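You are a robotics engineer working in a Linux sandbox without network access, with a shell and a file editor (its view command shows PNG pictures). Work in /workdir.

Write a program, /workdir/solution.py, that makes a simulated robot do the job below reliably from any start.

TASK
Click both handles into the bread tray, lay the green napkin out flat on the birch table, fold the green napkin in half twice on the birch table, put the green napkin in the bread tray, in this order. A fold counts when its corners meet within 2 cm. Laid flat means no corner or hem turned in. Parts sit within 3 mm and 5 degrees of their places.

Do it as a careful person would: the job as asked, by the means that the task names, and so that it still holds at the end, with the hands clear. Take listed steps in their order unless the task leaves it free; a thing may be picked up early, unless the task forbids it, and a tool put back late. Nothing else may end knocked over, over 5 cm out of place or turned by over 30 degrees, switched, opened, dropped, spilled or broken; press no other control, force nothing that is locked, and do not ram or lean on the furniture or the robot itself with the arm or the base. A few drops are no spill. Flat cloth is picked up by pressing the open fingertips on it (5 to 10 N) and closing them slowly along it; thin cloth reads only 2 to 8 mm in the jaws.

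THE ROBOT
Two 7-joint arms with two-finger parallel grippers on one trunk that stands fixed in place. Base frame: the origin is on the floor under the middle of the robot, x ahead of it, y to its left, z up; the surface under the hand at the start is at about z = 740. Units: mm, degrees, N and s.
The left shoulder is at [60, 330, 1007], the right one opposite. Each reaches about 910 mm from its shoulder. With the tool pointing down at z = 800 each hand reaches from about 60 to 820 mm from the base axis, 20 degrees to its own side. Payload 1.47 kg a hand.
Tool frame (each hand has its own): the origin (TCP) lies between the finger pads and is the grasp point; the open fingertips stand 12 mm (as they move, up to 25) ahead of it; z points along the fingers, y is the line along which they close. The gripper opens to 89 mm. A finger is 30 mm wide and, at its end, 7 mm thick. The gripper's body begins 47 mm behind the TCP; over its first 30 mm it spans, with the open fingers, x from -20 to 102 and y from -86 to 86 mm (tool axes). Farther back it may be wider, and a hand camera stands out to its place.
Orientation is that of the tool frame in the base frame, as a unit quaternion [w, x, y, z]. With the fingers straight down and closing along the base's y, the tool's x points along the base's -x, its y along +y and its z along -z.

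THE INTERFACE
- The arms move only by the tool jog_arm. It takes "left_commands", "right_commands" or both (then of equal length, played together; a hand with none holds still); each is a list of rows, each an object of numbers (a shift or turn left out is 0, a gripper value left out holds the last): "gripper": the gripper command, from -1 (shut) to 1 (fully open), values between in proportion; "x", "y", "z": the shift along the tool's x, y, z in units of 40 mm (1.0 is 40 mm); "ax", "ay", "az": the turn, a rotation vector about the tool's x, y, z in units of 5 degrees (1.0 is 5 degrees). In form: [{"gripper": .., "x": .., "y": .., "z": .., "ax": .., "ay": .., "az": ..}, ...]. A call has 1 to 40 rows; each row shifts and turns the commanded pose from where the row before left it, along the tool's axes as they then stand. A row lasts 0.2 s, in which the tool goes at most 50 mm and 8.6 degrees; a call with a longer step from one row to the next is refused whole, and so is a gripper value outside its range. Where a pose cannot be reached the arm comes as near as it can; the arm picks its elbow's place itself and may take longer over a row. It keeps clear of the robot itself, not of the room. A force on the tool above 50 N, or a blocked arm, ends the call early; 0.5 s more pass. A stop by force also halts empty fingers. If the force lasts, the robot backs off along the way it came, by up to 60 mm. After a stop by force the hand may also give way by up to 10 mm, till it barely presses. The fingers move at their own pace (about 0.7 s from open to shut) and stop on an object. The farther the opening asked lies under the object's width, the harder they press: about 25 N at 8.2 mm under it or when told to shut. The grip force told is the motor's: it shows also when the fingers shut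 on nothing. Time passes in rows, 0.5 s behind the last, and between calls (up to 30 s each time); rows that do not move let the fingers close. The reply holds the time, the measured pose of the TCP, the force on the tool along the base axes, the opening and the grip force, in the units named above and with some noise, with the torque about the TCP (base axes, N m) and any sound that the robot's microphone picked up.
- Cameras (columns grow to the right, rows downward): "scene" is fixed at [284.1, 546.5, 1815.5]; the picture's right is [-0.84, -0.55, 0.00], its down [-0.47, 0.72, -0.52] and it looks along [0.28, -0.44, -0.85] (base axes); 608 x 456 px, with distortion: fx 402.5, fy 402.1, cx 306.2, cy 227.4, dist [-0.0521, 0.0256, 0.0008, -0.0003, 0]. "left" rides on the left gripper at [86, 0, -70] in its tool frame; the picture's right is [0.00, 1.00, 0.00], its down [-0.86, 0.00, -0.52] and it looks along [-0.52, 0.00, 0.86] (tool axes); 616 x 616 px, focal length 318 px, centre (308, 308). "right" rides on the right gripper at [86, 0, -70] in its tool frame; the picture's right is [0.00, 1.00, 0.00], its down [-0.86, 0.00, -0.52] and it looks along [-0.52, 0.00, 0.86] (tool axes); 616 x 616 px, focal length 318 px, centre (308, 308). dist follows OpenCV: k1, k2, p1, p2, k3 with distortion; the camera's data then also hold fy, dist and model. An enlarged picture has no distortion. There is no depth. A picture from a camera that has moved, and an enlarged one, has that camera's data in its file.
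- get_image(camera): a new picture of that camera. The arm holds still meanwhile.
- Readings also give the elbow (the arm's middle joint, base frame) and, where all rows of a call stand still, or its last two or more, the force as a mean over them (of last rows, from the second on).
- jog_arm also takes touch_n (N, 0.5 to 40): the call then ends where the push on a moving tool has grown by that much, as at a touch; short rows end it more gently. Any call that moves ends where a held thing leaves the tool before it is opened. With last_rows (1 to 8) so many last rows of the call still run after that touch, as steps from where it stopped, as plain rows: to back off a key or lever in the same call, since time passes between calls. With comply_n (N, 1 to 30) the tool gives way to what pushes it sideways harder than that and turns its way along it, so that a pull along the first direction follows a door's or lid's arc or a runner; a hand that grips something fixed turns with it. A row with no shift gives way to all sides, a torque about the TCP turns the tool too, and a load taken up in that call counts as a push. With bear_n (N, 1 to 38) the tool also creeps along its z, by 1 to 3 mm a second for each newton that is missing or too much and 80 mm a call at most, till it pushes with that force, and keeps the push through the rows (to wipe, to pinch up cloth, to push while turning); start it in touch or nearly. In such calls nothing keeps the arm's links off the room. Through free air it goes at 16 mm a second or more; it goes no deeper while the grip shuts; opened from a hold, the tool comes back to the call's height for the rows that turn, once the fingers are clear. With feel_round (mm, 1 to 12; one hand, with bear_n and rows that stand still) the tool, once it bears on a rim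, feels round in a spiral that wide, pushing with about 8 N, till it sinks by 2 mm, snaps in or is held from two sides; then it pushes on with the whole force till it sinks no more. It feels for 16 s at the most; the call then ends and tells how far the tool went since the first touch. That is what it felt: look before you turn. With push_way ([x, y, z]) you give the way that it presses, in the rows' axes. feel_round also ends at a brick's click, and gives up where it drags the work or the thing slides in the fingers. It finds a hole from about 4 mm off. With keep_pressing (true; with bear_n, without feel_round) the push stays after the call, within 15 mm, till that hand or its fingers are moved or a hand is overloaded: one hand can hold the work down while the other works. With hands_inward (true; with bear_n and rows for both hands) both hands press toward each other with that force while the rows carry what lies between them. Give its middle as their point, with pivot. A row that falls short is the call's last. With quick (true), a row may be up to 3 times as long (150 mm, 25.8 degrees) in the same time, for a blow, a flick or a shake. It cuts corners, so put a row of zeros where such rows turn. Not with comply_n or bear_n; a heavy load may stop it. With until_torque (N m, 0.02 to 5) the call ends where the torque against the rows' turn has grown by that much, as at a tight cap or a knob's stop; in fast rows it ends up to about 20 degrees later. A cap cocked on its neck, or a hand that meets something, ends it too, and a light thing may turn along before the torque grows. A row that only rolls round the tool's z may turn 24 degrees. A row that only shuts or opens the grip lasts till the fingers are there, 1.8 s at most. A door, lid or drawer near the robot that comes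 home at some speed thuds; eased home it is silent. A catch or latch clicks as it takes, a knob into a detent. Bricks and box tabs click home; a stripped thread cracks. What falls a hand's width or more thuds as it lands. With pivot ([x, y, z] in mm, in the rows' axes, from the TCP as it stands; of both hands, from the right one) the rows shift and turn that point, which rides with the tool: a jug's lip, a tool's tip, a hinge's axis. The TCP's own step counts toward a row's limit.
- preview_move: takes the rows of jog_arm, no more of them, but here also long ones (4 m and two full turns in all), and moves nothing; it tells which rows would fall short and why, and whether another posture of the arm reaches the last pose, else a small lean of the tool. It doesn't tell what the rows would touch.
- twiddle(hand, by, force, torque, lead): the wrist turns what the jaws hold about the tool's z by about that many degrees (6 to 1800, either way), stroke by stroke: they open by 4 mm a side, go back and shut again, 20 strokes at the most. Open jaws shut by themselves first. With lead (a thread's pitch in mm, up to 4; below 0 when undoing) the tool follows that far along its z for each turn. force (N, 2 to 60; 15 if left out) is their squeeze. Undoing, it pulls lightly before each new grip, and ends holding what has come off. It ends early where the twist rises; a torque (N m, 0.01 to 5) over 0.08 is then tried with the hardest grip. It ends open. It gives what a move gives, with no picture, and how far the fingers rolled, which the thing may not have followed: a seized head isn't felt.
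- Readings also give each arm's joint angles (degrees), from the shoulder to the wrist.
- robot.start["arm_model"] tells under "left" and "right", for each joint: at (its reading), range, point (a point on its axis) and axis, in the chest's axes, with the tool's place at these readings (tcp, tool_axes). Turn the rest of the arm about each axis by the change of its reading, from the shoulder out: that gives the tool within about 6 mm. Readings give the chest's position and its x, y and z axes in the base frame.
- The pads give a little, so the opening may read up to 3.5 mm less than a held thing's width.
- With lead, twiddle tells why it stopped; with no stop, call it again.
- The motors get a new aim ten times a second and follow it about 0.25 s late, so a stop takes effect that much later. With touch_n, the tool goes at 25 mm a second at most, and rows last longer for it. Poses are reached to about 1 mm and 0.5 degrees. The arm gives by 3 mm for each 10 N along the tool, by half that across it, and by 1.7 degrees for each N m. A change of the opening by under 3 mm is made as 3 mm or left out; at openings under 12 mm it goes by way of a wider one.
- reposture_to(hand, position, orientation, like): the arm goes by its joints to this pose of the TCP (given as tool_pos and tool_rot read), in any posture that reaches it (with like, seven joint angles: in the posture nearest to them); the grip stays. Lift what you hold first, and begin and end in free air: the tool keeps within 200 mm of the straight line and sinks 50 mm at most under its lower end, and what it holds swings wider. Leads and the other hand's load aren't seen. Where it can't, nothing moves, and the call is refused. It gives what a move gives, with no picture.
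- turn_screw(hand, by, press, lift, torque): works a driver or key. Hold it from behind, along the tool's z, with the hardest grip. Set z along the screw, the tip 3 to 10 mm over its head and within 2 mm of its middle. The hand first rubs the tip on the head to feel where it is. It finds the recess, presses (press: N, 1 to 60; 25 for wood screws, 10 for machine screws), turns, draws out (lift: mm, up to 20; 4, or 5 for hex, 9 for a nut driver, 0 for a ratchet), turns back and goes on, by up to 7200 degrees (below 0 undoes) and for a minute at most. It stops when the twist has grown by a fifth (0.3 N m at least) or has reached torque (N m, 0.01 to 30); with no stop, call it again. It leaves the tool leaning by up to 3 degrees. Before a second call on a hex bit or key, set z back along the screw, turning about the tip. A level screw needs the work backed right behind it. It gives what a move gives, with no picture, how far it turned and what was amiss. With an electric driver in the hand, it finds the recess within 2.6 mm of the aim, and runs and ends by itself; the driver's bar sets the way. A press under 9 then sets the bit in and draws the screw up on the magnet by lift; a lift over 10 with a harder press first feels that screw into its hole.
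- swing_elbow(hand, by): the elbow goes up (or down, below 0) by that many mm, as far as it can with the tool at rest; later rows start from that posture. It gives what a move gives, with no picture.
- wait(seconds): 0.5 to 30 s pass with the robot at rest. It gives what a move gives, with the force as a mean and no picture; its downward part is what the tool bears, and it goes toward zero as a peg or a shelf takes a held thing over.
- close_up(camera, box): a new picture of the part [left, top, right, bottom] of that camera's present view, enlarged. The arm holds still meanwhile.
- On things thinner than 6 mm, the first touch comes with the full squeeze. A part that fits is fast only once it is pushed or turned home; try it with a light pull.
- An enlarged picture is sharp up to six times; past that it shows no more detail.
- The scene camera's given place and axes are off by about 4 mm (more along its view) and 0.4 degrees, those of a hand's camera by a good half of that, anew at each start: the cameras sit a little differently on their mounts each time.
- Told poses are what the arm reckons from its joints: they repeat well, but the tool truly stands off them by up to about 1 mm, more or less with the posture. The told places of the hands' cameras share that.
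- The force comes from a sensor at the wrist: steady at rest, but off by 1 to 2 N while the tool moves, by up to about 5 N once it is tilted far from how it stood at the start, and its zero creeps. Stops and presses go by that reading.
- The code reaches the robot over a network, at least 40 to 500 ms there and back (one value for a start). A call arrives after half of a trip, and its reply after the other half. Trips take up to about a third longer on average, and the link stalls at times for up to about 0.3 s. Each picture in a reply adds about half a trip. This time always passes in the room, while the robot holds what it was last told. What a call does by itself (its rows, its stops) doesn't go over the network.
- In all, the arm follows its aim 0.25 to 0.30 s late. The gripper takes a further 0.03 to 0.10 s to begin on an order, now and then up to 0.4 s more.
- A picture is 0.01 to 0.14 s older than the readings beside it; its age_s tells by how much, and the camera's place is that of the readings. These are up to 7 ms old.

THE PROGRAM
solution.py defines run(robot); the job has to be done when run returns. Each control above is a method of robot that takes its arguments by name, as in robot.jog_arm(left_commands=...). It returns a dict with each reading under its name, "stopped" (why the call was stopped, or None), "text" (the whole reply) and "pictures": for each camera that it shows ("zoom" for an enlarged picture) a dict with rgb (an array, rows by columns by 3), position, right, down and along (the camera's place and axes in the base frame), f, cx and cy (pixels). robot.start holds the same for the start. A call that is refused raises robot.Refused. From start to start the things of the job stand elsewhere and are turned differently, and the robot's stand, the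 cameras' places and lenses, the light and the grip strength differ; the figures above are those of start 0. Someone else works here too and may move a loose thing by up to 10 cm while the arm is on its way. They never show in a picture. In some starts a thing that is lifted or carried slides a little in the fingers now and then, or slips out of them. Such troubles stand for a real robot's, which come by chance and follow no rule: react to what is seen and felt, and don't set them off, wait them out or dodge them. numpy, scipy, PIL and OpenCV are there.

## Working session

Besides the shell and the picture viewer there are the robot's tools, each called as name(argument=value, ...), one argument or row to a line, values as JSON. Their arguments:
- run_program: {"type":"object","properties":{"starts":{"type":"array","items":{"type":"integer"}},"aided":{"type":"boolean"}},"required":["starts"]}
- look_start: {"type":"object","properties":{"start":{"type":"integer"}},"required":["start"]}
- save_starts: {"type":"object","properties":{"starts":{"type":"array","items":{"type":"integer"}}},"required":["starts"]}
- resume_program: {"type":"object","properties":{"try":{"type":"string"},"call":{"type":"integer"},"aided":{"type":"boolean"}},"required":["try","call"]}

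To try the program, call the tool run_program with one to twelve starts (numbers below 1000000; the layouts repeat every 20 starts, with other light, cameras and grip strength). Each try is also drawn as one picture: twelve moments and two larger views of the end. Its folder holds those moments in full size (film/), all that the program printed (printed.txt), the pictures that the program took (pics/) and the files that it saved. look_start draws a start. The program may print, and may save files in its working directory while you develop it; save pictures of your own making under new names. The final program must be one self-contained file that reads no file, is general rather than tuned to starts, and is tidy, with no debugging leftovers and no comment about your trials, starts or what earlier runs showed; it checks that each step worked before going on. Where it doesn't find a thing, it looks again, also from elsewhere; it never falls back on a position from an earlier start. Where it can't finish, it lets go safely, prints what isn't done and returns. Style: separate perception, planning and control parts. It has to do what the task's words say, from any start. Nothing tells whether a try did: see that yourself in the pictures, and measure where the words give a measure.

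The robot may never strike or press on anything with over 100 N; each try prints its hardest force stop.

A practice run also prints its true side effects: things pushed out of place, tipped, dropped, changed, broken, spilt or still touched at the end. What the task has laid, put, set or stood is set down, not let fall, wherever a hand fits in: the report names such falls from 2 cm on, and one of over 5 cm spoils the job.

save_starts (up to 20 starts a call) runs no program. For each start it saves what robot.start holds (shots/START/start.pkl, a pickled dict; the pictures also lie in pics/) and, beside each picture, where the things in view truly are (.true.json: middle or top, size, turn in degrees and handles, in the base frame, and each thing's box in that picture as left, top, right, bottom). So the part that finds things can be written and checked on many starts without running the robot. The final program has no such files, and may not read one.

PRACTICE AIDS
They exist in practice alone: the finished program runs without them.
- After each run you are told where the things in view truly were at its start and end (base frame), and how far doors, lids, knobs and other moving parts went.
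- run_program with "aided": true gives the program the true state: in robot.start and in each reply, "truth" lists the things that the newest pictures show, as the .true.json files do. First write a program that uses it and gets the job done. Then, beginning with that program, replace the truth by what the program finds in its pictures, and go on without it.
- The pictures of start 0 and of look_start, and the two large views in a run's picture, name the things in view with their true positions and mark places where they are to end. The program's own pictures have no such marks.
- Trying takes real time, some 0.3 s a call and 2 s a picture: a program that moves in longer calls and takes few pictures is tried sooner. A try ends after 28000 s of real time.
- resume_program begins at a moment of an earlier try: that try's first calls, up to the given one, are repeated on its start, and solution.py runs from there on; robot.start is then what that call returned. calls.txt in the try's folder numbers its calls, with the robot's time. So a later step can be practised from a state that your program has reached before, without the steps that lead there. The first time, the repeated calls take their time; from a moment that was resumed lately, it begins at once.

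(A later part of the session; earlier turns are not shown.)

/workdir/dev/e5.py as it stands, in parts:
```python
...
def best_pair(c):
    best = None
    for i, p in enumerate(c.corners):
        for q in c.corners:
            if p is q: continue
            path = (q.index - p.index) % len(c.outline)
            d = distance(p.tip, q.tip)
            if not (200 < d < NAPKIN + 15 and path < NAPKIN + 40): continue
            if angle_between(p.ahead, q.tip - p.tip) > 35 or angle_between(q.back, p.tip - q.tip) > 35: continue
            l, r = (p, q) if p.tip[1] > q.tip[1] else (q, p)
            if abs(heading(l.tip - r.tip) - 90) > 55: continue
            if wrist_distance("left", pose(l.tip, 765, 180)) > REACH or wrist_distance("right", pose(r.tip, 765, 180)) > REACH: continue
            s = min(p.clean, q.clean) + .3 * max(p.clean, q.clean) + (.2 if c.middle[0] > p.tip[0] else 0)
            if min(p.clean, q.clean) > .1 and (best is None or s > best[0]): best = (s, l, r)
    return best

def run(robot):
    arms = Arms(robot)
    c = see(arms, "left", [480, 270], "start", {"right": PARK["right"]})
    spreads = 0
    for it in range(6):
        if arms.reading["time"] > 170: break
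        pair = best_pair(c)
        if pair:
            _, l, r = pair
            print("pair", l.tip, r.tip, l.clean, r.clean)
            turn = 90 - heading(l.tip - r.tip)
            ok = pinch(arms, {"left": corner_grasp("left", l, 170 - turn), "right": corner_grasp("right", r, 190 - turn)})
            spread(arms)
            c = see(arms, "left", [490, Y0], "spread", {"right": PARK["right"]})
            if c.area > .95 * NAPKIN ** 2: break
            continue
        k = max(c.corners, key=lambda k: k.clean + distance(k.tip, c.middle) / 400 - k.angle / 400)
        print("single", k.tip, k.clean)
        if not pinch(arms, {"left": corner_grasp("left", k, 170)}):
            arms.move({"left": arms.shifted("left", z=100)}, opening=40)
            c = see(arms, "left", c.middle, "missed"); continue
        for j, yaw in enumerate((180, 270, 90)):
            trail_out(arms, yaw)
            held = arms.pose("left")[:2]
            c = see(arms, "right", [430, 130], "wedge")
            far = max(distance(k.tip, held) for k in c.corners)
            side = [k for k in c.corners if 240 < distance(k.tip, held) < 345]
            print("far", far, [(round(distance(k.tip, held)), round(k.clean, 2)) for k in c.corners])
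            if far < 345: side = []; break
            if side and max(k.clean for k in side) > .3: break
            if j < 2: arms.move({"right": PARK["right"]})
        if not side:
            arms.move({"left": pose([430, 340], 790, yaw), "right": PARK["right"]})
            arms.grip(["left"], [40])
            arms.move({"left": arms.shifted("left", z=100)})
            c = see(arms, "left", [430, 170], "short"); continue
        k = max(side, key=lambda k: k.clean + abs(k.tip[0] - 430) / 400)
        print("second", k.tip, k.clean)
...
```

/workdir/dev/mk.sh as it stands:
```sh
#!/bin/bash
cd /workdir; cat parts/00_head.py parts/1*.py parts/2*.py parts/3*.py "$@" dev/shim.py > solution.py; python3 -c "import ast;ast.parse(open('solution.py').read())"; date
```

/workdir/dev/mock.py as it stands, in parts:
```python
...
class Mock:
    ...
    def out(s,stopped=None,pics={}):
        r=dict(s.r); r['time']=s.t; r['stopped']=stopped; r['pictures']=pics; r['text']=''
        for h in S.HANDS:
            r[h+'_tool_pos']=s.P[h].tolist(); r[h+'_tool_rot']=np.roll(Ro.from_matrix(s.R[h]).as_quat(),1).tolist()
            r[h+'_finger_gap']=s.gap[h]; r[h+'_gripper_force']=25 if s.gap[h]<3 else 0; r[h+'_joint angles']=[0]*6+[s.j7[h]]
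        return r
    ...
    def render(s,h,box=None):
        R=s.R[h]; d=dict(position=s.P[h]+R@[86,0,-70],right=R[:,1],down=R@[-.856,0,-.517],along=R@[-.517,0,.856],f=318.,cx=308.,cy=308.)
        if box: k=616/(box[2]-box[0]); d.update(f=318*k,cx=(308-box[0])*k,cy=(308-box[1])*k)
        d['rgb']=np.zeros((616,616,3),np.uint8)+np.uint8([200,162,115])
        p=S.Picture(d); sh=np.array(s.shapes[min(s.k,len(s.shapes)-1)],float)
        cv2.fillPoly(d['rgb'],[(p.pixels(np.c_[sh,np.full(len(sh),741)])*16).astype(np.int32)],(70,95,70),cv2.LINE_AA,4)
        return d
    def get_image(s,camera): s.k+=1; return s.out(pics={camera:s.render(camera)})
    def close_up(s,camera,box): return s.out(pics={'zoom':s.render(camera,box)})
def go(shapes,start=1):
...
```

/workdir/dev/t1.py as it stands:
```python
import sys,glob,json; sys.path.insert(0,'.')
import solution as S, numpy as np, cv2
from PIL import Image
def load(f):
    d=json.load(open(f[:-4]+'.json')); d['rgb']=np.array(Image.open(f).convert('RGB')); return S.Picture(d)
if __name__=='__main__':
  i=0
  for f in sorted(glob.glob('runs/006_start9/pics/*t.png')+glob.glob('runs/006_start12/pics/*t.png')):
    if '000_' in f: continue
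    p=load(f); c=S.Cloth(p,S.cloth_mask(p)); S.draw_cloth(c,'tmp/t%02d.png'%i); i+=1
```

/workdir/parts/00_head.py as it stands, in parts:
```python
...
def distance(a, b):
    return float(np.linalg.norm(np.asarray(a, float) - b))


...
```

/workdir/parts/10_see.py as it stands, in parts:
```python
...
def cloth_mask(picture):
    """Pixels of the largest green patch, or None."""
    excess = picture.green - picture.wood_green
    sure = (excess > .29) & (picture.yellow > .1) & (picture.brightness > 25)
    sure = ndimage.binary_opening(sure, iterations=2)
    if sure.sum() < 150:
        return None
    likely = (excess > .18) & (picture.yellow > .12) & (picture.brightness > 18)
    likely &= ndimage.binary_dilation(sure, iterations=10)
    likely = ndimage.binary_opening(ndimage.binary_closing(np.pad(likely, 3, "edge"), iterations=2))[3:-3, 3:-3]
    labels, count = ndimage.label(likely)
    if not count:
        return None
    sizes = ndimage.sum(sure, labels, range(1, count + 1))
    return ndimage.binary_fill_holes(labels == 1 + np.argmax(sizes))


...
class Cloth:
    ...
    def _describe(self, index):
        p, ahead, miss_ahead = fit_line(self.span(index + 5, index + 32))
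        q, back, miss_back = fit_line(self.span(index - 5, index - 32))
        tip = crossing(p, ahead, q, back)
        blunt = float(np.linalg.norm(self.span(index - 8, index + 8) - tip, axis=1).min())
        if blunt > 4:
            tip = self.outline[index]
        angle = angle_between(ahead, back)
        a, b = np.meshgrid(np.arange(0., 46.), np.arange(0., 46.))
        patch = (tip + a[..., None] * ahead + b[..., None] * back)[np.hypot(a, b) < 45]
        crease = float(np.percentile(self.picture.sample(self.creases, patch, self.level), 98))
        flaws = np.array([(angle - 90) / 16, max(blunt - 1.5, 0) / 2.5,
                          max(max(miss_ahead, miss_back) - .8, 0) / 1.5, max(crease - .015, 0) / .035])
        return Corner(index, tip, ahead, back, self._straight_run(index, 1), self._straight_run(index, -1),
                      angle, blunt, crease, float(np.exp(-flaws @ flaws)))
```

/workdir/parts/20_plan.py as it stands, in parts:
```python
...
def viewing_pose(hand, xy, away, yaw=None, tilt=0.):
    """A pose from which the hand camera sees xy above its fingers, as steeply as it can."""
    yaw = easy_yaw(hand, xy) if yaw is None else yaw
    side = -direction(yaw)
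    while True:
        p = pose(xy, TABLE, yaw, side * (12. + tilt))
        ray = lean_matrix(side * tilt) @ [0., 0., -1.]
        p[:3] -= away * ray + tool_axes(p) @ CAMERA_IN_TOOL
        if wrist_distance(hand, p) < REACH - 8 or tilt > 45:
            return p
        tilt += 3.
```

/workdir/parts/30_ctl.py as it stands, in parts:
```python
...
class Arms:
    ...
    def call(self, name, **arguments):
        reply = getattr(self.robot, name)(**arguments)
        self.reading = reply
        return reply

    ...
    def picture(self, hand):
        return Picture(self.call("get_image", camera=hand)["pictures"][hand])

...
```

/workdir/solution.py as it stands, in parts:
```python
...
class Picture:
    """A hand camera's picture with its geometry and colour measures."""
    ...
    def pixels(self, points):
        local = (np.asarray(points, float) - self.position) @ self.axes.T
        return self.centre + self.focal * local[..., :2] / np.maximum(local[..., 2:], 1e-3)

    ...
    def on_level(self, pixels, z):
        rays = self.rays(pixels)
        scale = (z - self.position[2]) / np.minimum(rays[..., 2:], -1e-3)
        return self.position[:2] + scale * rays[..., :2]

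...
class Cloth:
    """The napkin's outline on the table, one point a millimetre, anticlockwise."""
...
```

run_program(
  starts=[0,1,2,3,4,5,6,7,8,9,10,11],
  aided=true,
)

```text
start 0: the program ran to its end; ended at 6 s after 3 calls; force stops 0; side effects: none; picture: runs/007_start0/film.png
truly, at the start (base frame, mm): bread tray middle [411.0, -391.0, 756.0], turned -92.0 degrees; brass handle middle [626.0, -457.0, 779.0], turned 175.0 degrees; brass handle middle [636.0, -337.0, 779.0], turned 175.0 degrees; green napkin middle [487.0, 274.0, 763.0], its own corners [[402.0, 223.0, 741.0], [449.0, 339.0, 741.0], [429.0, 309.0, 795.0], [592.0, 179.0, 741.0]], 22% lying open; bread tray top [411.0, -391.0, 748.0], turned -92.0 degrees; handle block middle [631.0, -397.0, 753.0], turned -95.0 degrees
truly, at the end (base frame, mm): bread tray middle [411.0, -391.0, 756.0], turned -92.0 degrees; brass handle middle [626.0, -457.0, 779.0], turned 175.0 degrees; brass handle middle [636.0, -337.0, 779.0], turned 175.0 degrees; green napkin middle [487.0, 274.0, 763.0], its own corners [[402.0, 223.0, 741.0], [449.0, 339.0, 741.0], [429.0, 309.0, 795.0], [592.0, 179.0, 741.0]], 22% lying open; birch table top [646.0, -330.0, 740.0], turned -90.0 degrees; bread tray top [411.0, -391.0, 748.0], turned -92.0 degrees; handle block middle [631.0, -397.0, 753.0], turned -95.0 degrees
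Traceback (most recent call last):
  File "solution.py", line 548, in run
    _run(robot)
    ~~~~^^^^^^^
  File "solution.py", line 452, in run
    if arms.reading["time"] > 170: break
       ~~~~~~~~~~~~^^^^^^^^
KeyError: 'time'

real 10 s;

start 1: the program ran to its end; ended at 6 s after 3 calls; force stops 0; side effects: none; picture: runs/007_start1/film.png
truly, at the start (base frame, mm): bread tray middle [364.0, -325.0, 756.0], turned -89.0 degrees; brass handle middle [565.0, -394.0, 779.0], turned 179.0 degrees; brass handle middle [568.0, -274.0, 779.0], turned 179.0 degrees; green napkin middle [505.0, 382.0, 761.0], its own corners [[407.0, 346.0, 741.0], [475.0, 445.0, 744.0], [465.0, 454.0, 743.0], [597.0, 286.0, 741.0]], 24% lying open; birch table top [596.0, -280.0, 740.0], turned -90.0 degrees; bread tray top [364.0, -325.0, 748.0], turned -89.0 degrees; handle block middle [566.0, -334.0, 753.0], turned -91.0 degrees
truly, at the end (base frame, mm): bread tray middle [364.0, -325.0, 756.0], turned -89.0 degrees; brass handle middle [565.0, -394.0, 779.0], turned 179.0 degrees; brass handle middle [568.0, -274.0, 779.0], turned 179.0 degrees; green napkin middle [505.0, 382.0, 761.0], its own corners [[407.0, 346.0, 741.0], [475.0, 445.0, 744.0], [465.0, 454.0, 743.0], [597.0, 286.0, 741.0]], 24% lying open; bread tray top [364.0, -325.0, 748.0], turned -89.0 degrees; handle block middle [566.0, -334.0, 753.0], turned -91.0 degrees
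Traceback (most recent call last):
  File "solution.py", line 548, in run
    _run(robot)
    ~~~~^^^^^^^
  File "solution.py", line 452, in run
    if arms.reading["time"] > 170: break
       ~~~~~~~~~~~~^^^^^^^^
KeyError: 'time'

real 8 s;

start 2: the program ran to its end; ended at 7 s after 3 calls; force stops 0; side effects: none; picture: runs/007_start2/film.png
truly, at the start (base frame, mm): bread tray middle [408.0, -388.0, 756.0], turned -95.0 degrees; brass handle middle [631.0, -459.0, 779.0], turned -175.0 degrees; brass handle middle [620.0, -339.0, 779.0], turned -175.0 degrees; green napkin middle [501.0, 321.0, 761.0], its own corners [[408.0, 286.0, 741.0], [465.0, 387.0, 741.0], [472.0, 339.0, 752.0], [552.0, 218.0, 741.0]], 21% lying open; birch table top [646.0, -330.0, 740.0], turned -90.0 degrees; bread tray top [408.0, -388.0, 748.0], turned -95.0 degrees
truly, at the end (base frame, mm): bread tray middle [408.0, -388.0, 756.0], turned -95.0 degrees; brass handle middle [631.0, -459.0, 779.0], turned -175.0 degrees; brass handle middle [620.0, -339.0, 779.0], turned -175.0 degrees; green napkin middle [501.0, 321.0, 761.0], its own corners [[408.0, 286.0, 741.0], [465.0, 387.0, 741.0], [472.0, 339.0, 752.0], [552.0, 218.0, 741.0]], 21% lying open; birch table top [646.0, -330.0, 740.0], turned -90.0 degrees; bread tray top [408.0, -388.0, 748.0], turned -95.0 degrees; handle block middle [626.0, -399.0, 753.0], turned -85.0 degrees
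Traceback (most recent call last):
  File "solution.py", line 548, in run
    _run(robot)
    ~~~~^^^^^^^
  File "solution.py", line 452, in run
    if arms.reading["time"] > 170: break
       ~~~~~~~~~~~~^^^^^^^^
KeyError: 'time'

real 10 s;

start 3: the program ran to its end; ended at 6 s after 3 calls; force stops 0; side effects: none; picture: runs/007_start3/film.png
truly, at the start (base frame, mm): bread tray middle [419.0, -475.0, 756.0], turned -86.0 degrees; brass handle middle [643.0, -544.0, 779.0], turned -173.0 degrees; brass handle middle [630.0, -425.0, 779.0], turned -173.0 degrees; green napkin middle [584.0, 226.0, 761.0], its own corners [[503.0, 154.0, 741.0], [540.0, 271.0, 742.0], [533.0, 302.0, 764.0], [720.0, 163.0, 741.0]], 23% lying open; birch table top [646.0, -430.0, 740.0], turned -90.0 degrees; bread tray top [419.0, -475.0, 748.0], turned -86.0 degrees
truly, at the end (base frame, mm): bread tray middle [419.0, -475.0, 756.0], turned -86.0 degrees; brass handle middle [643.0, -544.0, 779.0], turned -173.0 degrees; brass handle middle [630.0, -425.0, 779.0], turned -173.0 degrees; green napkin middle [584.0, 226.0, 761.0], its own corners [[503.0, 154.0, 741.0], [540.0, 271.0, 742.0], [533.0, 302.0, 764.0], [720.0, 163.0, 741.0]], 23% lying open; bread tray top [419.0, -475.0, 748.0], turned -86.0 degrees; handle block middle [637.0, -485.0, 753.0], turned -83.0 degrees
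Traceback (most recent call last):
  File "solution.py", line 548, in run
    _run(robot)
    ~~~~^^^^^^^
  File "solution.py", line 452, in run
    if arms.reading["time"] > 170: break
       ~~~~~~~~~~~~^^^^^^^^
KeyError: 'time'

real 8 s;

start 4: the program ran to its end; ended at 6 s after 3 calls; force stops 0; side effects: none; picture: runs/007_start4/film.png
truly, at the start (base frame, mm): bread tray middle [387.0, -450.0, 756.0], turned -91.0 degrees; brass handle middle [566.0, -495.0, 779.0], turned -180.0 degrees; brass handle middle [566.0, -375.0, 779.0], turned -180.0 degrees; green napkin middle [505.0, 253.0, 759.0], its own corners [[422.0, 191.0, 741.0], [448.0, 275.0, 740.0], [449.0, 277.0, 776.0], [655.0, 212.0, 741.0]], 26% lying open; birch table top [596.0, -380.0, 740.0], turned -90.0 degrees; bread tray top [387.0, -450.0, 748.0], turned -91.0 degrees; handle block middle [566.0, -435.0, 753.0], turned -90.0 degrees
truly, at the end (base frame, mm): bread tray middle [387.0, -450.0, 756.0], turned -91.0 degrees; brass handle middle [566.0, -495.0, 779.0], turned -180.0 degrees; brass handle middle [566.0, -375.0, 779.0], turned -180.0 degrees; green napkin middle [505.0, 253.0, 759.0], its own corners [[422.0, 191.0, 741.0], [448.0, 275.0, 740.0], [449.0, 277.0, 776.0], [655.0, 212.0, 741.0]], 26% lying open; birch table top [596.0, -380.0, 740.0], turned -90.0 degrees; bread tray top [387.0, -450.0, 748.0], turned -91.0 degrees; handle block middle [566.0, -435.0, 753.0], turned -90.0 degrees
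Traceback (most recent call last):
  File "solution.py", line 548, in run
    _run(robot)
    ~~~~^^^^^^^
  File "solution.py", line 452, in run
    if arms.reading["time"] > 170: break
       ~~~~~~~~~~~~^^^^^^^^
KeyError: 'time'

real 10 s;

start 5: the program ran to its end; ended at 6 s after 3 calls; force stops 0; side effects: none; picture: runs/007_start5/film.png
truly, at the start (base frame, mm): bread tray middle [371.0, -448.0, 756.0], turned -88.0 degrees; brass handle middle [566.0, -495.0, 779.0], turned -180.0 degrees; brass handle middle [566.0, -375.0, 779.0], turned -180.0 degrees; green napkin middle [489.0, 204.0, 760.0], its own corners [[395.0, 158.0, 741.0], [465.0, 267.0, 741.0], [457.0, 260.0, 755.0], [620.0, 93.0, 741.0]], 26% lying open; birch table top [596.0, -380.0, 740.0], turned -90.0 degrees; bread tray top [371.0, -448.0, 748.0], turned -88.0 degrees
truly, at the end (base frame, mm): bread tray middle [371.0, -448.0, 756.0], turned -88.0 degrees; brass handle middle [566.0, -495.0, 779.0], turned -180.0 degrees; brass handle middle [566.0, -375.0, 779.0], turned -180.0 degrees; green napkin middle [489.0, 204.0, 760.0], its own corners [[395.0, 158.0, 741.0], [465.0, 267.0, 741.0], [457.0, 260.0, 755.0], [620.0, 93.0, 741.0]], 26% lying open; birch table top [596.0, -380.0, 740.0], turned -90.0 degrees; bread tray top [371.0, -448.0, 748.0], turned -88.0 degrees; handle block middle [566.0, -435.0, 753.0], turned -90.0 degrees
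Traceback (most recent call last):
  File "solution.py", line 548, in run
    _run(robot)
    ~~~~^^^^^^^
  File "solution.py", line 452, in run
    if arms.reading["time"] > 170: break
       ~~~~~~~~~~~~^^^^^^^^
KeyError: 'time'

real 9 s;

start 6: the program ran to its end; ended at 6 s after 3 calls; force stops 0; side effects: none; picture: runs/007_start6/film.png
truly, at the start (base frame, mm): bread tray middle [365.0, -438.0, 756.0], turned -87.0 degrees; brass handle middle [558.0, -503.0, 779.0], turned -179.0 degrees; brass handle middle [555.0, -383.0, 779.0], turned -179.0 degrees; green napkin middle [496.0, 260.0, 759.0], its own corners [[384.0, 226.0, 741.0], [466.0, 333.0, 742.0], [448.0, 347.0, 757.0], [534.0, 135.0, 741.0]], 22% lying open; birch table top [596.0, -380.0, 740.0], turned -90.0 degrees; bread tray top [365.0, -438.0, 748.0], turned -87.0 degrees; handle block middle [557.0, -443.0, 753.0], turned -89.0 degrees
truly, at the end (base frame, mm): bread tray middle [365.0, -438.0, 756.0], turned -87.0 degrees; brass handle middle [558.0, -503.0, 779.0], turned -179.0 degrees; brass handle middle [555.0, -383.0, 779.0], turned -179.0 degrees; green napkin middle [496.0, 260.0, 759.0], its own corners [[384.0, 226.0, 741.0], [466.0, 333.0, 742.0], [448.0, 347.0, 757.0], [534.0, 135.0, 741.0]], 22% lying open; birch table top [596.0, -380.0, 740.0], turned -90.0 degrees; bread tray top [365.0, -438.0, 748.0], turned -87.0 degrees; handle block middle [557.0, -443.0, 753.0], turned -89.0 degrees
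Traceback (most recent call last):
  File "solution.py", line 548, in run
    _run(robot)
    ~~~~^^^^^^^
  File "solution.py", line 452, in run
    if arms.reading["time"] > 170: break
       ~~~~~~~~~~~~^^^^^^^^
KeyError: 'time'

real 9 s;

start 7: the program ran to its end; ended at 6 s after 3 calls; force stops 0; side effects: none; picture: runs/007_start7/film.png
truly, at the start (base frame, mm): bread tray middle [359.0, -350.0, 756.0], turned -84.0 degrees; brass handle middle [586.0, -410.0, 779.0], turned -167.0 degrees; brass handle middle [559.0, -293.0, 779.0], turned -167.0 degrees; green napkin middle [513.0, 373.0, 761.0], its own corners [[432.0, 320.0, 741.0], [472.0, 429.0, 742.0], [465.0, 409.0, 775.0], [659.0, 320.0, 744.0]], 22% lying open; birch table top [596.0, -280.0, 740.0], turned -90.0 degrees; bread tray top [359.0, -350.0, 748.0], turned -84.0 degrees; handle block middle [573.0, -351.0, 753.0], turned -77.0 degrees
truly, at the end (base frame, mm): bread tray middle [359.0, -350.0, 756.0], turned -84.0 degrees; brass handle middle [586.0, -410.0, 779.0], turned -167.0 degrees; brass handle middle [559.0, -293.0, 779.0], turned -167.0 degrees; green napkin middle [513.0, 373.0, 761.0], its own corners [[432.0, 320.0, 741.0], [472.0, 429.0, 742.0], [465.0, 409.0, 775.0], [659.0, 320.0, 744.0]], 22% lying open; birch table top [596.0, -280.0, 740.0], turned -90.0 degrees; bread tray top [359.0, -350.0, 748.0], turned -84.0 degrees; handle block middle [573.0, -351.0, 753.0], turned -77.0 degrees
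Traceback (most recent call last):
  File "solution.py", line 548, in run
    _run(robot)
    ~~~~^^^^^^^
  File "solution.py", line 452, in run
    if arms.reading["time"] > 170: break
       ~~~~~~~~~~~~^^^^^^^^
KeyError: 'time'

real 8 s;

start 8: the program ran to its end; ended at 6 s after 3 calls; force stops 0; side effects: none; picture: runs/007_start8/film.png
truly, at the start (base frame, mm): bread tray middle [389.0, -426.0, 756.0], turned -91.0 degrees; brass handle middle [587.0, -496.0, 779.0], turned -176.0 degrees; brass handle middle [579.0, -376.0, 779.0], turned -176.0 degrees; green napkin middle [499.0, 232.0, 759.0], its own corners [[411.0, 167.0, 741.0], [447.0, 289.0, 741.0], [435.0, 319.0, 771.0], [658.0, 167.0, 741.0]], 30% lying open; birch table top [596.0, -380.0, 740.0], turned -90.0 degrees; bread tray top [389.0, -426.0, 748.0], turned -91.0 degrees; handle block middle [583.0, -436.0, 753.0], turned -86.0 degrees
truly, at the end (base frame, mm): bread tray middle [389.0, -426.0, 756.0], turned -91.0 degrees; brass handle middle [587.0, -496.0, 779.0], turned -176.0 degrees; brass handle middle [579.0, -376.0, 779.0], turned -176.0 degrees; green napkin middle [499.0, 232.0, 759.0], its own corners [[411.0, 167.0, 741.0], [447.0, 289.0, 741.0], [435.0, 319.0, 771.0], [658.0, 167.0, 741.0]], 30% lying open; birch table top [596.0, -380.0, 740.0], turned -90.0 degrees; bread tray top [389.0, -426.0, 748.0], turned -91.0 degrees; handle block middle [583.0, -436.0, 753.0], turned -86.0 degrees
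Traceback (most recent call last):
  File "solution.py", line 548, in run
    _run(robot)
    ~~~~^^^^^^^
  File "solution.py", line 452, in run
    if arms.reading["time"] > 170: break
       ~~~~~~~~~~~~^^^^^^^^
KeyError: 'time'

real 7 s;

start 9: the program ran to its end; ended at 6 s after 3 calls; force stops 0; side effects: none; picture: runs/007_start9/film.png
truly, at the start (base frame, mm): bread tray middle [356.0, -317.0, 756.0], turned -96.0 degrees; brass handle middle [582.0, -409.0, 779.0], turned -175.0 degrees; brass handle middle [571.0, -289.0, 779.0], turned -175.0 degrees; green napkin middle [470.0, 330.0, 760.0], its own corners [[381.0, 290.0, 741.0], [422.0, 406.0, 741.0], [448.0, 357.0, 774.0], [529.0, 254.0, 741.0]], 23% lying open; birch table top [596.0, -280.0, 740.0], turned -90.0 degrees; bread tray top [356.0, -317.0, 748.0], turned -96.0 degrees; handle block middle [576.0, -349.0, 753.0], turned -85.0 degrees
truly, at the end (base frame, mm): bread tray middle [356.0, -317.0, 756.0], turned -96.0 degrees; brass handle middle [582.0, -409.0, 779.0], turned -175.0 degrees; brass handle middle [571.0, -289.0, 779.0], turned -175.0 degrees; green napkin middle [470.0, 330.0, 760.0], its own corners [[381.0, 290.0, 741.0], [422.0, 406.0, 741.0], [448.0, 357.0, 774.0], [529.0, 254.0, 741.0]], 23% lying open; birch table top [596.0, -280.0, 740.0], turned -90.0 degrees; bread tray top [356.0, -317.0, 748.0], turned -96.0 degrees; handle block middle [576.0, -349.0, 753.0], turned -85.0 degrees
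Traceback (most recent call last):
  File "solution.py", line 548, in run
    _run(robot)
    ~~~~^^^^^^^
  File "solution.py", line 452, in run
    if arms.reading["time"] > 170: break
       ~~~~~~~~~~~~^^^^^^^^
KeyError: 'time'

real 9 s;

start 10: the program ran to its end; ended at 6 s after 3 calls; force stops 0; side effects: none; picture: runs/007_start10/film.png
truly, at the start (base frame, mm): bread tray middle [424.0, -365.0, 756.0], turned -86.0 degrees; brass handle middle [641.0, -438.0, 779.0], turned -174.0 degrees; brass handle middle [629.0, -319.0, 779.0], turned -174.0 degrees; green napkin middle [582.0, 310.0, 760.0], its own corners [[475.0, 271.0, 741.0], [555.0, 379.0, 743.0], [578.0, 362.0, 757.0], [695.0, 193.0, 741.0]], 27% lying open; birch table top [646.0, -330.0, 740.0], turned -90.0 degrees; bread tray top [424.0, -365.0, 748.0], turned -86.0 degrees; handle block middle [635.0, -379.0, 753.0], turned -84.0 degrees
truly, at the end (base frame, mm): bread tray middle [424.0, -365.0, 756.0], turned -86.0 degrees; brass handle middle [641.0, -438.0, 779.0], turned -174.0 degrees; brass handle middle [629.0, -319.0, 779.0], turned -174.0 degrees; green napkin middle [582.0, 310.0, 760.0], its own corners [[475.0, 271.0, 741.0], [555.0, 379.0, 743.0], [578.0, 362.0, 757.0], [695.0, 193.0, 741.0]], 27% lying open; birch table top [646.0, -330.0, 740.0], turned -90.0 degrees; bread tray top [424.0, -365.0, 748.0], turned -86.0 degrees; handle block middle [635.0, -379.0, 753.0], turned -84.0 degrees
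Traceback (most recent call last):
  File "solution.py", line 548, in run
    _run(robot)
    ~~~~^^^^^^^
  File "solution.py", line 452, in run
    if arms.reading["time"] > 170: break
       ~~~~~~~~~~~~^^^^^^^^
KeyError: 'time'

real 10 s;

start 11: the program ran to its end; ended at 6 s after 3 calls; force stops 0; side effects: none; picture: runs/007_start11/film.png
truly, at the start (base frame, mm): bread tray middle [415.0, -474.0, 756.0], turned -84.0 degrees; brass handle middle [611.0, -550.0, 779.0], turned -177.0 degrees; brass handle middle [606.0, -431.0, 779.0], turned -177.0 degrees; green napkin middle [498.0, 195.0, 760.0], its own corners [[391.0, 143.0, 741.0], [434.0, 225.0, 741.0], [470.0, 243.0, 762.0], [642.0, 115.0, 741.0]], 29% lying open; birch table top [646.0, -430.0, 740.0], turned -90.0 degrees; bread tray top [415.0, -474.0, 748.0], turned -84.0 degrees
truly, at the end (base frame, mm): bread tray middle [415.0, -474.0, 756.0], turned -84.0 degrees; brass handle middle [611.0, -550.0, 779.0], turned -177.0 degrees; brass handle middle [606.0, -431.0, 779.0], turned -177.0 degrees; green napkin middle [498.0, 195.0, 760.0], its own corners [[391.0, 143.0, 741.0], [434.0, 225.0, 741.0], [470.0, 243.0, 762.0], [642.0, 115.0, 741.0]], 29% lying open; birch table top [646.0, -430.0, 740.0], turned -90.0 degrees; bread tray top [415.0, -474.0, 748.0], turned -84.0 degrees; handle block middle [609.0, -491.0, 753.0], turned -87.0 degrees
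Traceback (most recent call last):
  File "solution.py", line 548, in run
    _run(robot)
    ~~~~^^^^^^^
  File "solution.py", line 452, in run
    if arms.reading["time"] > 170: break
       ~~~~~~~~~~~~^^^^^^^^
KeyError: 'time'

real 8 s;
```

```bash
cd /workdir; cat > dev/sheet.py <<'EOF'
import sys,glob,re
from PIL import Image, ImageDraw
run=sys.argv[1]; size=int(sys.argv[2]); starts=sys.argv[3:]
dirs=sorted(glob.glob(f'runs/{run}_*'),key=lambda d:int(re.findall(r'start(\d+)',d)[0]))
if starts: dirs=[d for d in dirs if re.findall(r'start(\d+)',d)[0] in starts]
rows=[sorted(glob.glob(d+'/c[0-9]*.png')) for d in dirs]
n=max(map(len,rows)); cols=min(n,1920//size)
R=sum((len(r)+cols-1)//cols for r in rows)
W=Image.new('RGB',(cols*size,R*size)); y=0
for d,r in zip(dirs,rows):
    tags=dict(re.findall(r'^(c\d+) (\S+)',open(d+'/log.txt').read(),re.M))
    for i,f in enumerate(r):
        im=Image.open(f).resize((size,size),Image.LANCZOS); k=f.split('/')[-1][:-4]
        ImageDraw.Draw(im).text((3,3),re.findall(r'start(\d+)',d)[0]+' '+k+' '+tags.get(k,''),fill=(255,255,0),font_size=13,stroke_width=1,stroke_fill=(0,0,0))
        W.paste(im,((i%cols)*size,(y+i//cols)*size))
    y+=(len(r)+cols-1)//cols
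W.save('tmp/m.png')
EOF
python3 dev/sheet.py 007 210 0 1 2 3 4 5
```

```text
(no output)
```

View /workdir/tmp/m.png

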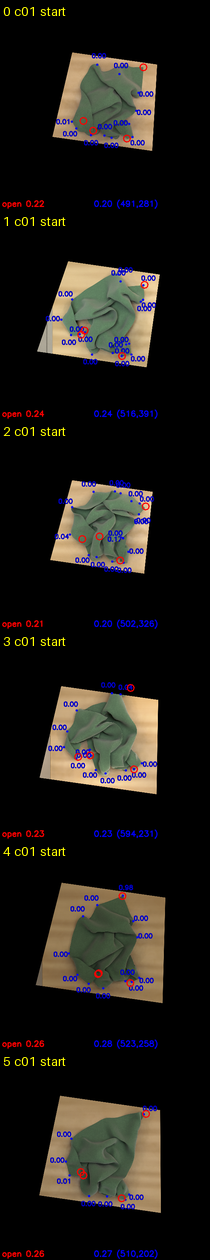

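```bash
cd /workdir; python3 - <<'EOF'
s=open('parts/30_ctl.py').read()
s=s.replace('''        self.reading = reply
''','''        if "time" in reply:
            self.reading = reply
''')
open('parts/30_ctl.py','w').write(s)
s=open('dev/mock.py').read()
s=s.replace("return s.out(pics={'zoom':s.render(camera,box)})","return dict(stopped=None,text='',pictures={'zoom':s.render(camera,box)})")
open('dev/mock.py','w').write(s)
EOF
cat > dev/t2.py <<'EOF'
import sys,glob; sys.path.insert(0,'.'); sys.path.insert(0,'dev')
from t1 import *
o=[]
for s in (0,2,3):
  for f in sorted(glob.glob(f'runs/007_start{s}/pics/*.png')):
    if '000_' in f: continue
    p=load(f); m=S.cloth_mask(p); print(f,p.wood_green,np.median(p.green[m]),np.median(p.yellow[m]),np.median(p.yellow[p.wood]))
    im=p.rgb.copy(); cv2.drawContours(im,cv2.findContours(m.astype(np.uint8),0,1)[0],-1,(255,0,0),1); o.append(im)
cv2.imwrite('tmp/m.png',cv2.resize(np.vstack([np.hstack(o[0::2]),np.hstack(o[1::2])]),None,fx=.75,fy=.75,interpolation=cv2.INTER_AREA)[...,::-1])
EOF
python3 dev/t2.py
```

```text
runs/007_start0/pics/003_left.png -0.19692359864711761 0.17441624 0.23911414 0.31261158
runs/007_start0/pics/004_zoom.png -0.1822684407234192 0.18689087 0.24196109 0.27980247
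runs/007_start2/pics/003_left.png -0.17225363850593567 0.1858767 0.22230488 0.3032827
runs/007_start2/pics/004_zoom.png -0.1599186807870865 0.20099685 0.23071045 0.27346253
runs/007_start3/pics/003_left.png -0.17807739973068237 0.19904026 0.24821088 0.30992547
runs/007_start3/pics/004_zoom.png -0.1745273470878601 0.2084068 0.24877205 0.29187086
```

View /workdir/tmp/m.png

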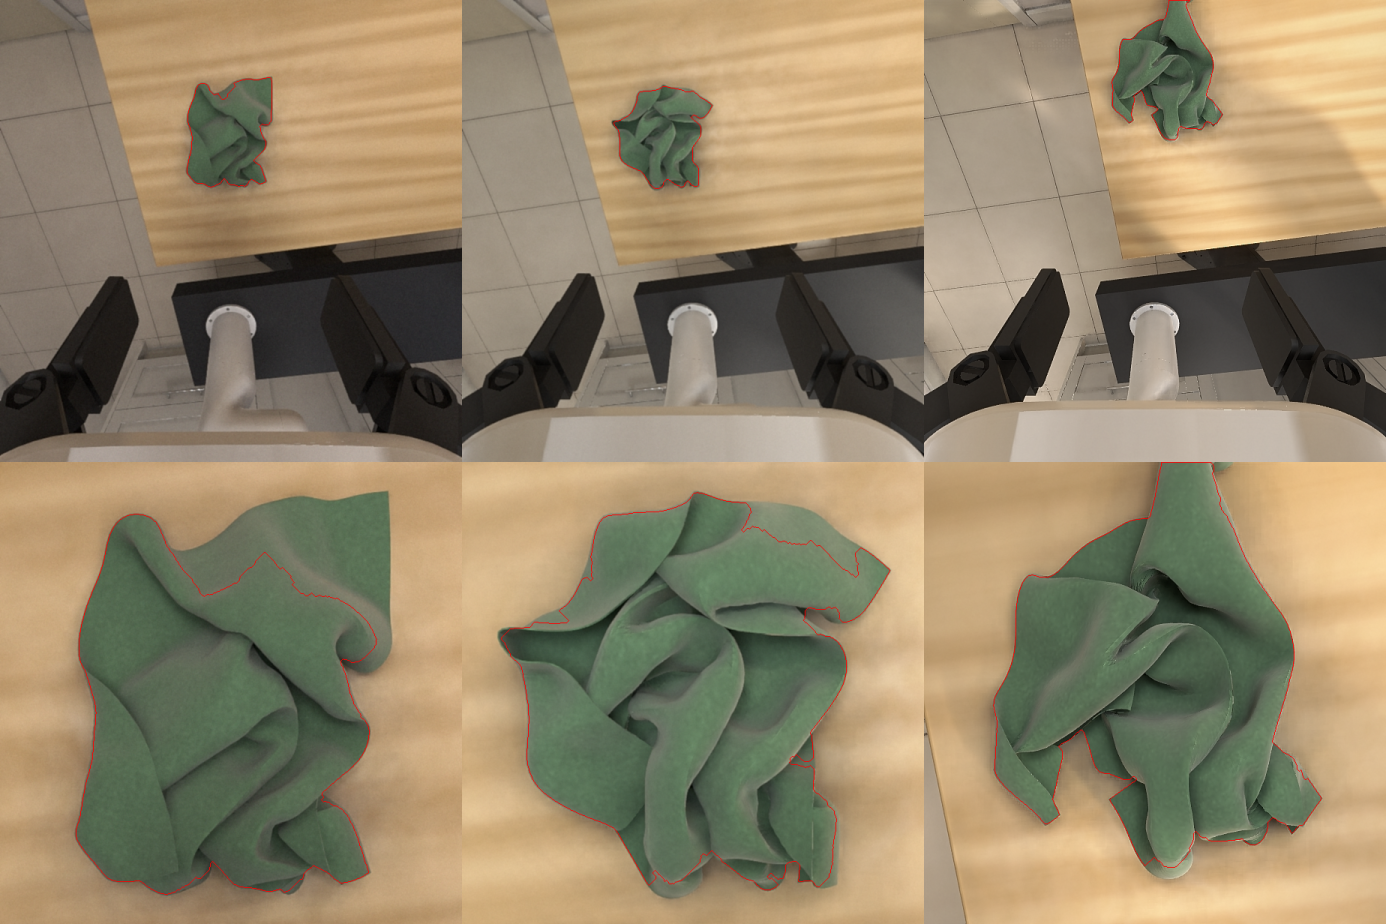

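```bash
cd /workdir; python3 - <<'EOF'
s=open('parts/10_see.py').read()
s=s.replace('''    likely = (excess > .18) & (picture.yellow > .12) & (picture.brightness > 18)
    likely &= ndimage.binary_dilation(sure, iterations=10)
''','''    likely = (excess > .14) & (excess + picture.yellow > .31) & (picture.brightness > 18)
    likely &= ndimage.distance_transform_edt(~sure) < picture.focal / 18
''')
open('parts/10_see.py','w').write(s)
s=open('parts/20_plan.py').read()
s=s.replace("(12. + tilt)","(15. + tilt)")
open('parts/20_plan.py','w').write(s)
s=open('dev/e5.py').read()
s=s.replace('"left", [480, 270], "start"','"left", [520, 270], "start"')
open('dev/e5.py','w').write(s)
EOF
dev/mk.sh dev/e5.py; python3 dev/mock.py | cut -c1-100; sed -i 's/for s in (0,2,3)/for s in (0,2,4,7)/; s/fx=.75,fy=.75/fx=.6,fy=.6/' dev/t2.py; python3 dev/t2.py >/dev/null
```

```text
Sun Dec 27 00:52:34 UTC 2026
real 0 s; !REACH right [ 548.  158. 1058.] 657 !REACH right [ 567.  168. 1046.] 676 !REACH right [ 5
```

View /workdir/tmp/m.png

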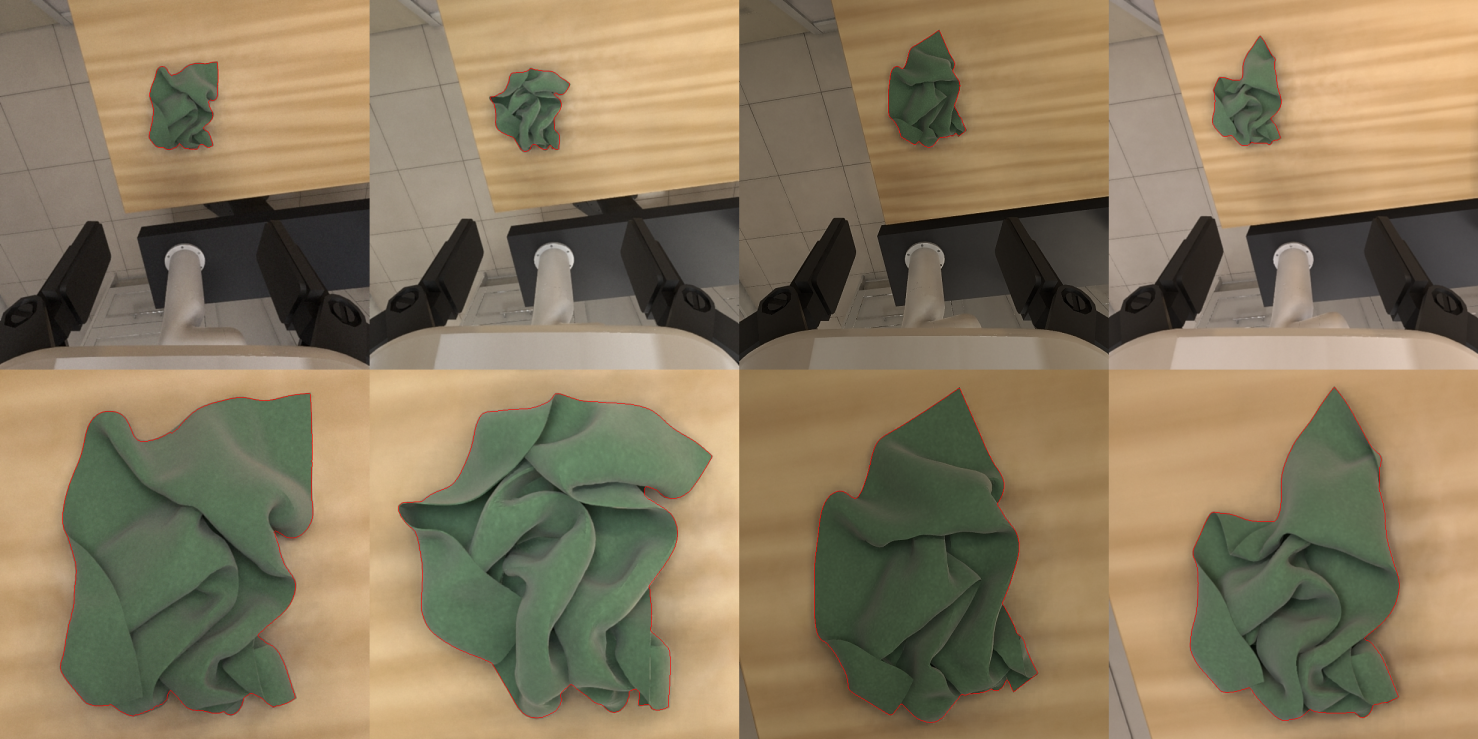

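```bash
cd /workdir; cat > dev/t3.py <<'EOF'
import sys,glob,pickle; sys.path.insert(0,'.')
import solution as S, numpy as np
def loadc(f):
    d,t,l=pickle.load(open(f,'rb')); p=S.Picture(d); return S.Cloth(p,S.cloth_mask(p),l),t
if __name__=='__main__':
  for f in sys.argv[2:]:
    c,t=loadc(f); C=np.array(t['own_corners']); Q=c.picture.on_level(c.picture.pixels(C),741)
    for k in c.corners:
        d=np.linalg.norm(Q-k.tip,axis=1)
        if d.min()<10 or k.clean>float(sys.argv[1]): print(f[5:-4],'TRUE' if d.min()<10 else '    ','d %3.0f z %2.0f ang %3.0f blunt %.1f crease %.3f runs %3d %3d clean %.2f'%(d.min(),C[d.argmin(),2]-740,k.angle,k.blunt,k.crease,k.run_ahead,k.run_back,k.clean))
EOF
python3 dev/t3.py .02 runs/007_start*/c01.pkl
```

```text
007_start0/c01 TRUE d   2 z  1 ang  86 blunt 1.2 crease 0.021 runs  70  80 clean 0.91
007_start1/c01 TRUE d   5 z  3 ang  57 blunt 8.5 crease 0.021 runs  40  20 clean 0.00
007_start1/c01 TRUE d   4 z  4 ang 128 blunt 1.7 crease 0.059 runs  50  20 clean 0.00
007_start1/c01 TRUE d   1 z  1 ang 150 blunt 11.8 crease 0.058 runs  20  20 clean 0.00
007_start1/c01 TRUE d   3 z  1 ang  89 blunt 0.9 crease 0.101 runs  40  40 clean 0.00
007_start1/c01      d  83 z  1 ang  99 blunt 3.9 crease 0.016 runs 140  50 clean 0.28
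007_start10/c01 TRUE d   2 z  3 ang  99 blunt 0.9 crease 0.175 runs  60  30 clean 0.00
007_start10/c01 TRUE d   5 z  1 ang 118 blunt 2.7 crease 0.135 runs  20  30 clean 0.00
007_start10/c01 TRUE d   2 z  1 ang  81 blunt 2.8 crease 0.067 runs  50  90 clean 0.06
007_start11/c01 TRUE d   2 z  1 ang 142 blunt 10.9 crease 0.201 runs  20  20 clean 0.00
007_start11/c01 TRUE d   3 z  1 ang  89 blunt 1.0 crease 0.094 runs  50  60 clean 0.01
007_start2/c01      d  34 z  1 ang 115 blunt 3.7 crease 0.023 runs  50  50 clean 0.04
007_start2/c01 TRUE d   4 z  1 ang  78 blunt 3.1 crease 0.022 runs  60  30 clean 0.17
007_start3/c01 TRUE d   7 z 24 ang  52 blunt 7.5 crease 0.173 runs  50  50 clean 0.00
007_start3/c01 TRUE d   1 z  2 ang  99 blunt 0.9 crease 0.226 runs  50  20 clean 0.00
007_start3/c01 TRUE d   0 z  1 ang 152 blunt 21.1 crease 0.028 runs  30  20 clean 0.00
007_start4/c01 TRUE d   5 z  1 ang 147 blunt 10.6 crease 0.181 runs  20  20 clean 0.00
007_start4/c01 TRUE d   1 z  1 ang  90 blunt 0.6 crease 0.020 runs  70  80 clean 0.98
007_start5/c01 TRUE d   6 z  1 ang  63 blunt 6.1 crease 0.073 runs  20  90 clean 0.00
007_start6/c01 TRUE d   3 z 17 ang  41 blunt 11.8 crease 0.021 runs  50  20 clean 0.00
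007_start6/c01 TRUE d   4 z  2 ang 178 blunt 14.0 crease 0.015 runs  40  20 clean 0.00
007_start6/c01 TRUE d   2 z  1 ang  78 blunt 1.4 crease 0.245 runs  30  30 clean 0.00
007_start6/c01 TRUE d   2 z  1 ang  64 blunt 5.7 crease 0.195 runs  60  30 clean 0.00
007_start7/c01 TRUE d   2 z  4 ang  74 blunt 2.3 crease 0.033 runs  70  60 clean 0.26
007_start8/c01 TRUE d   1 z 31 ang  79 blunt 1.4 crease 0.133 runs  50  50 clean 0.00
007_start8/c01 TRUE d   5 z  1 ang 173 blunt 43.2 crease 0.000 runs  30  20 clean 0.00
007_start8/c01 TRUE d   2 z  1 ang  89 blunt 1.1 crease 0.073 runs  60  60 clean 0.07
007_start9/c01 TRUE d   5 z  1 ang 169 blunt 53.4 crease 0.000 runs  30  20 clean 0.00
007_start9/c01 TRUE d  10 z  1 ang  74 blunt 4.7 crease 0.159 runs  60  20 clean 0.00
```

```bash
cd /workdir; python3 - <<'EOF'
s=open('parts/10_see.py').read()
s=s.replace("max(crease - .015, 0) / .035])","min(max(crease - .02, 0) / .04, 1.4)])").replace("float(np.exp(-flaws @ flaws))","float(1 / (1 + flaws @ flaws))")
s=s.replace("index + 5, index + 32","index + 4, index + 26").replace("index - 5, index - 32","index - 4, index - 26").replace("max(blunt - 1.5, 0) / 2.5","max(blunt - 1.3, 0) / 1.5")
open('parts/10_see.py','w').write(s)
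s=open('dev/e5.py').read()
s=s.replace("q.clean) > .1 and","q.clean) > .25 and").replace("for k in side) > .3","for k in side) > .5").replace("distance(k.tip, c.middle) / 400 - k.angle / 400","distance(k.tip, c.middle) / 500")
open('dev/e5.py','w').write(s)
EOF
dev/mk.sh dev/e5.py; python3 dev/mock.py | cut -c1-100; python3 dev/t3.py .25 runs/007_start*/c01.pkl | awk '$NF>.25'
```

```text
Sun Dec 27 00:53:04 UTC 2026
real 0 s; !REACH right [ 548.  158. 1058.] 657 !REACH right [ 567.  168. 1046.] 676 !REACH right [ 5
007_start0/c01 TRUE d   2 z  1 ang  86 blunt 1.2 crease 0.021 runs  70  80 clean 0.93
007_start1/c01      d  25 z  1 ang  93 blunt 1.0 crease 0.105 runs  40  20 clean 0.33
007_start1/c01 TRUE d   3 z  1 ang  90 blunt 0.8 crease 0.102 runs  40  40 clean 0.34
007_start1/c01      d  83 z  1 ang 100 blunt 3.7 crease 0.016 runs 140  50 clean 0.26
007_start10/c01      d  31 z  3 ang  97 blunt 1.7 crease 0.074 runs  40  40 clean 0.33
007_start10/c01 TRUE d   1 z  3 ang  92 blunt 0.3 crease 0.220 runs  60  30 clean 0.34
007_start10/c01      d  27 z  1 ang  88 blunt 2.2 crease 0.076 runs  50  30 clean 0.29
007_start10/c01 TRUE d   2 z  1 ang  84 blunt 2.0 crease 0.065 runs  50  90 clean 0.38
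007_start11/c01 TRUE d   3 z  1 ang  88 blunt 1.1 crease 0.097 runs  50  60 clean 0.34
007_start2/c01 TRUE d   4 z  1 ang  83 blunt 1.9 crease 0.021 runs  60  30 clean 0.75
007_start3/c01      d  55 z  1 ang 104 blunt 0.3 crease 0.025 runs  20  50 clean 0.56
007_start3/c01 TRUE d   2 z  2 ang  99 blunt 0.4 crease 0.225 runs  50  20 clean 0.26
007_start3/c01      d  27 z  1 ang  97 blunt 1.6 crease 0.184 runs  50  30 clean 0.31
007_start4/c01      d  28 z  1 ang 100 blunt 0.4 crease 0.212 runs  70  20 clean 0.30
007_start4/c01 TRUE d   1 z  1 ang  90 blunt 0.6 crease 0.020 runs  70  80 clean 1.00
007_start6/c01 TRUE d   3 z  1 ang  82 blunt 0.7 crease 0.228 runs  30  30 clean 0.31
007_start6/c01      d  28 z  1 ang 106 blunt 0.3 crease 0.233 runs  70  20 clean 0.26
007_start7/c01      d  13 z  1 ang  87 blunt 1.1 crease 0.124 runs  60  40 clean 0.27
007_start7/c01 TRUE d   2 z  4 ang  76 blunt 2.0 crease 0.033 runs  70  60 clean 0.47
007_start8/c01 TRUE d   2 z 31 ang  79 blunt 1.5 crease 0.130 runs  50  50 clean 0.29
007_start8/c01 TRUE d   2 z  1 ang  89 blunt 1.0 crease 0.072 runs  60  60 clean 0.37
007_start9/c01      d  32 z  1 ang  95 blunt 0.5 crease 0.182 runs  80  30 clean 0.33
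```

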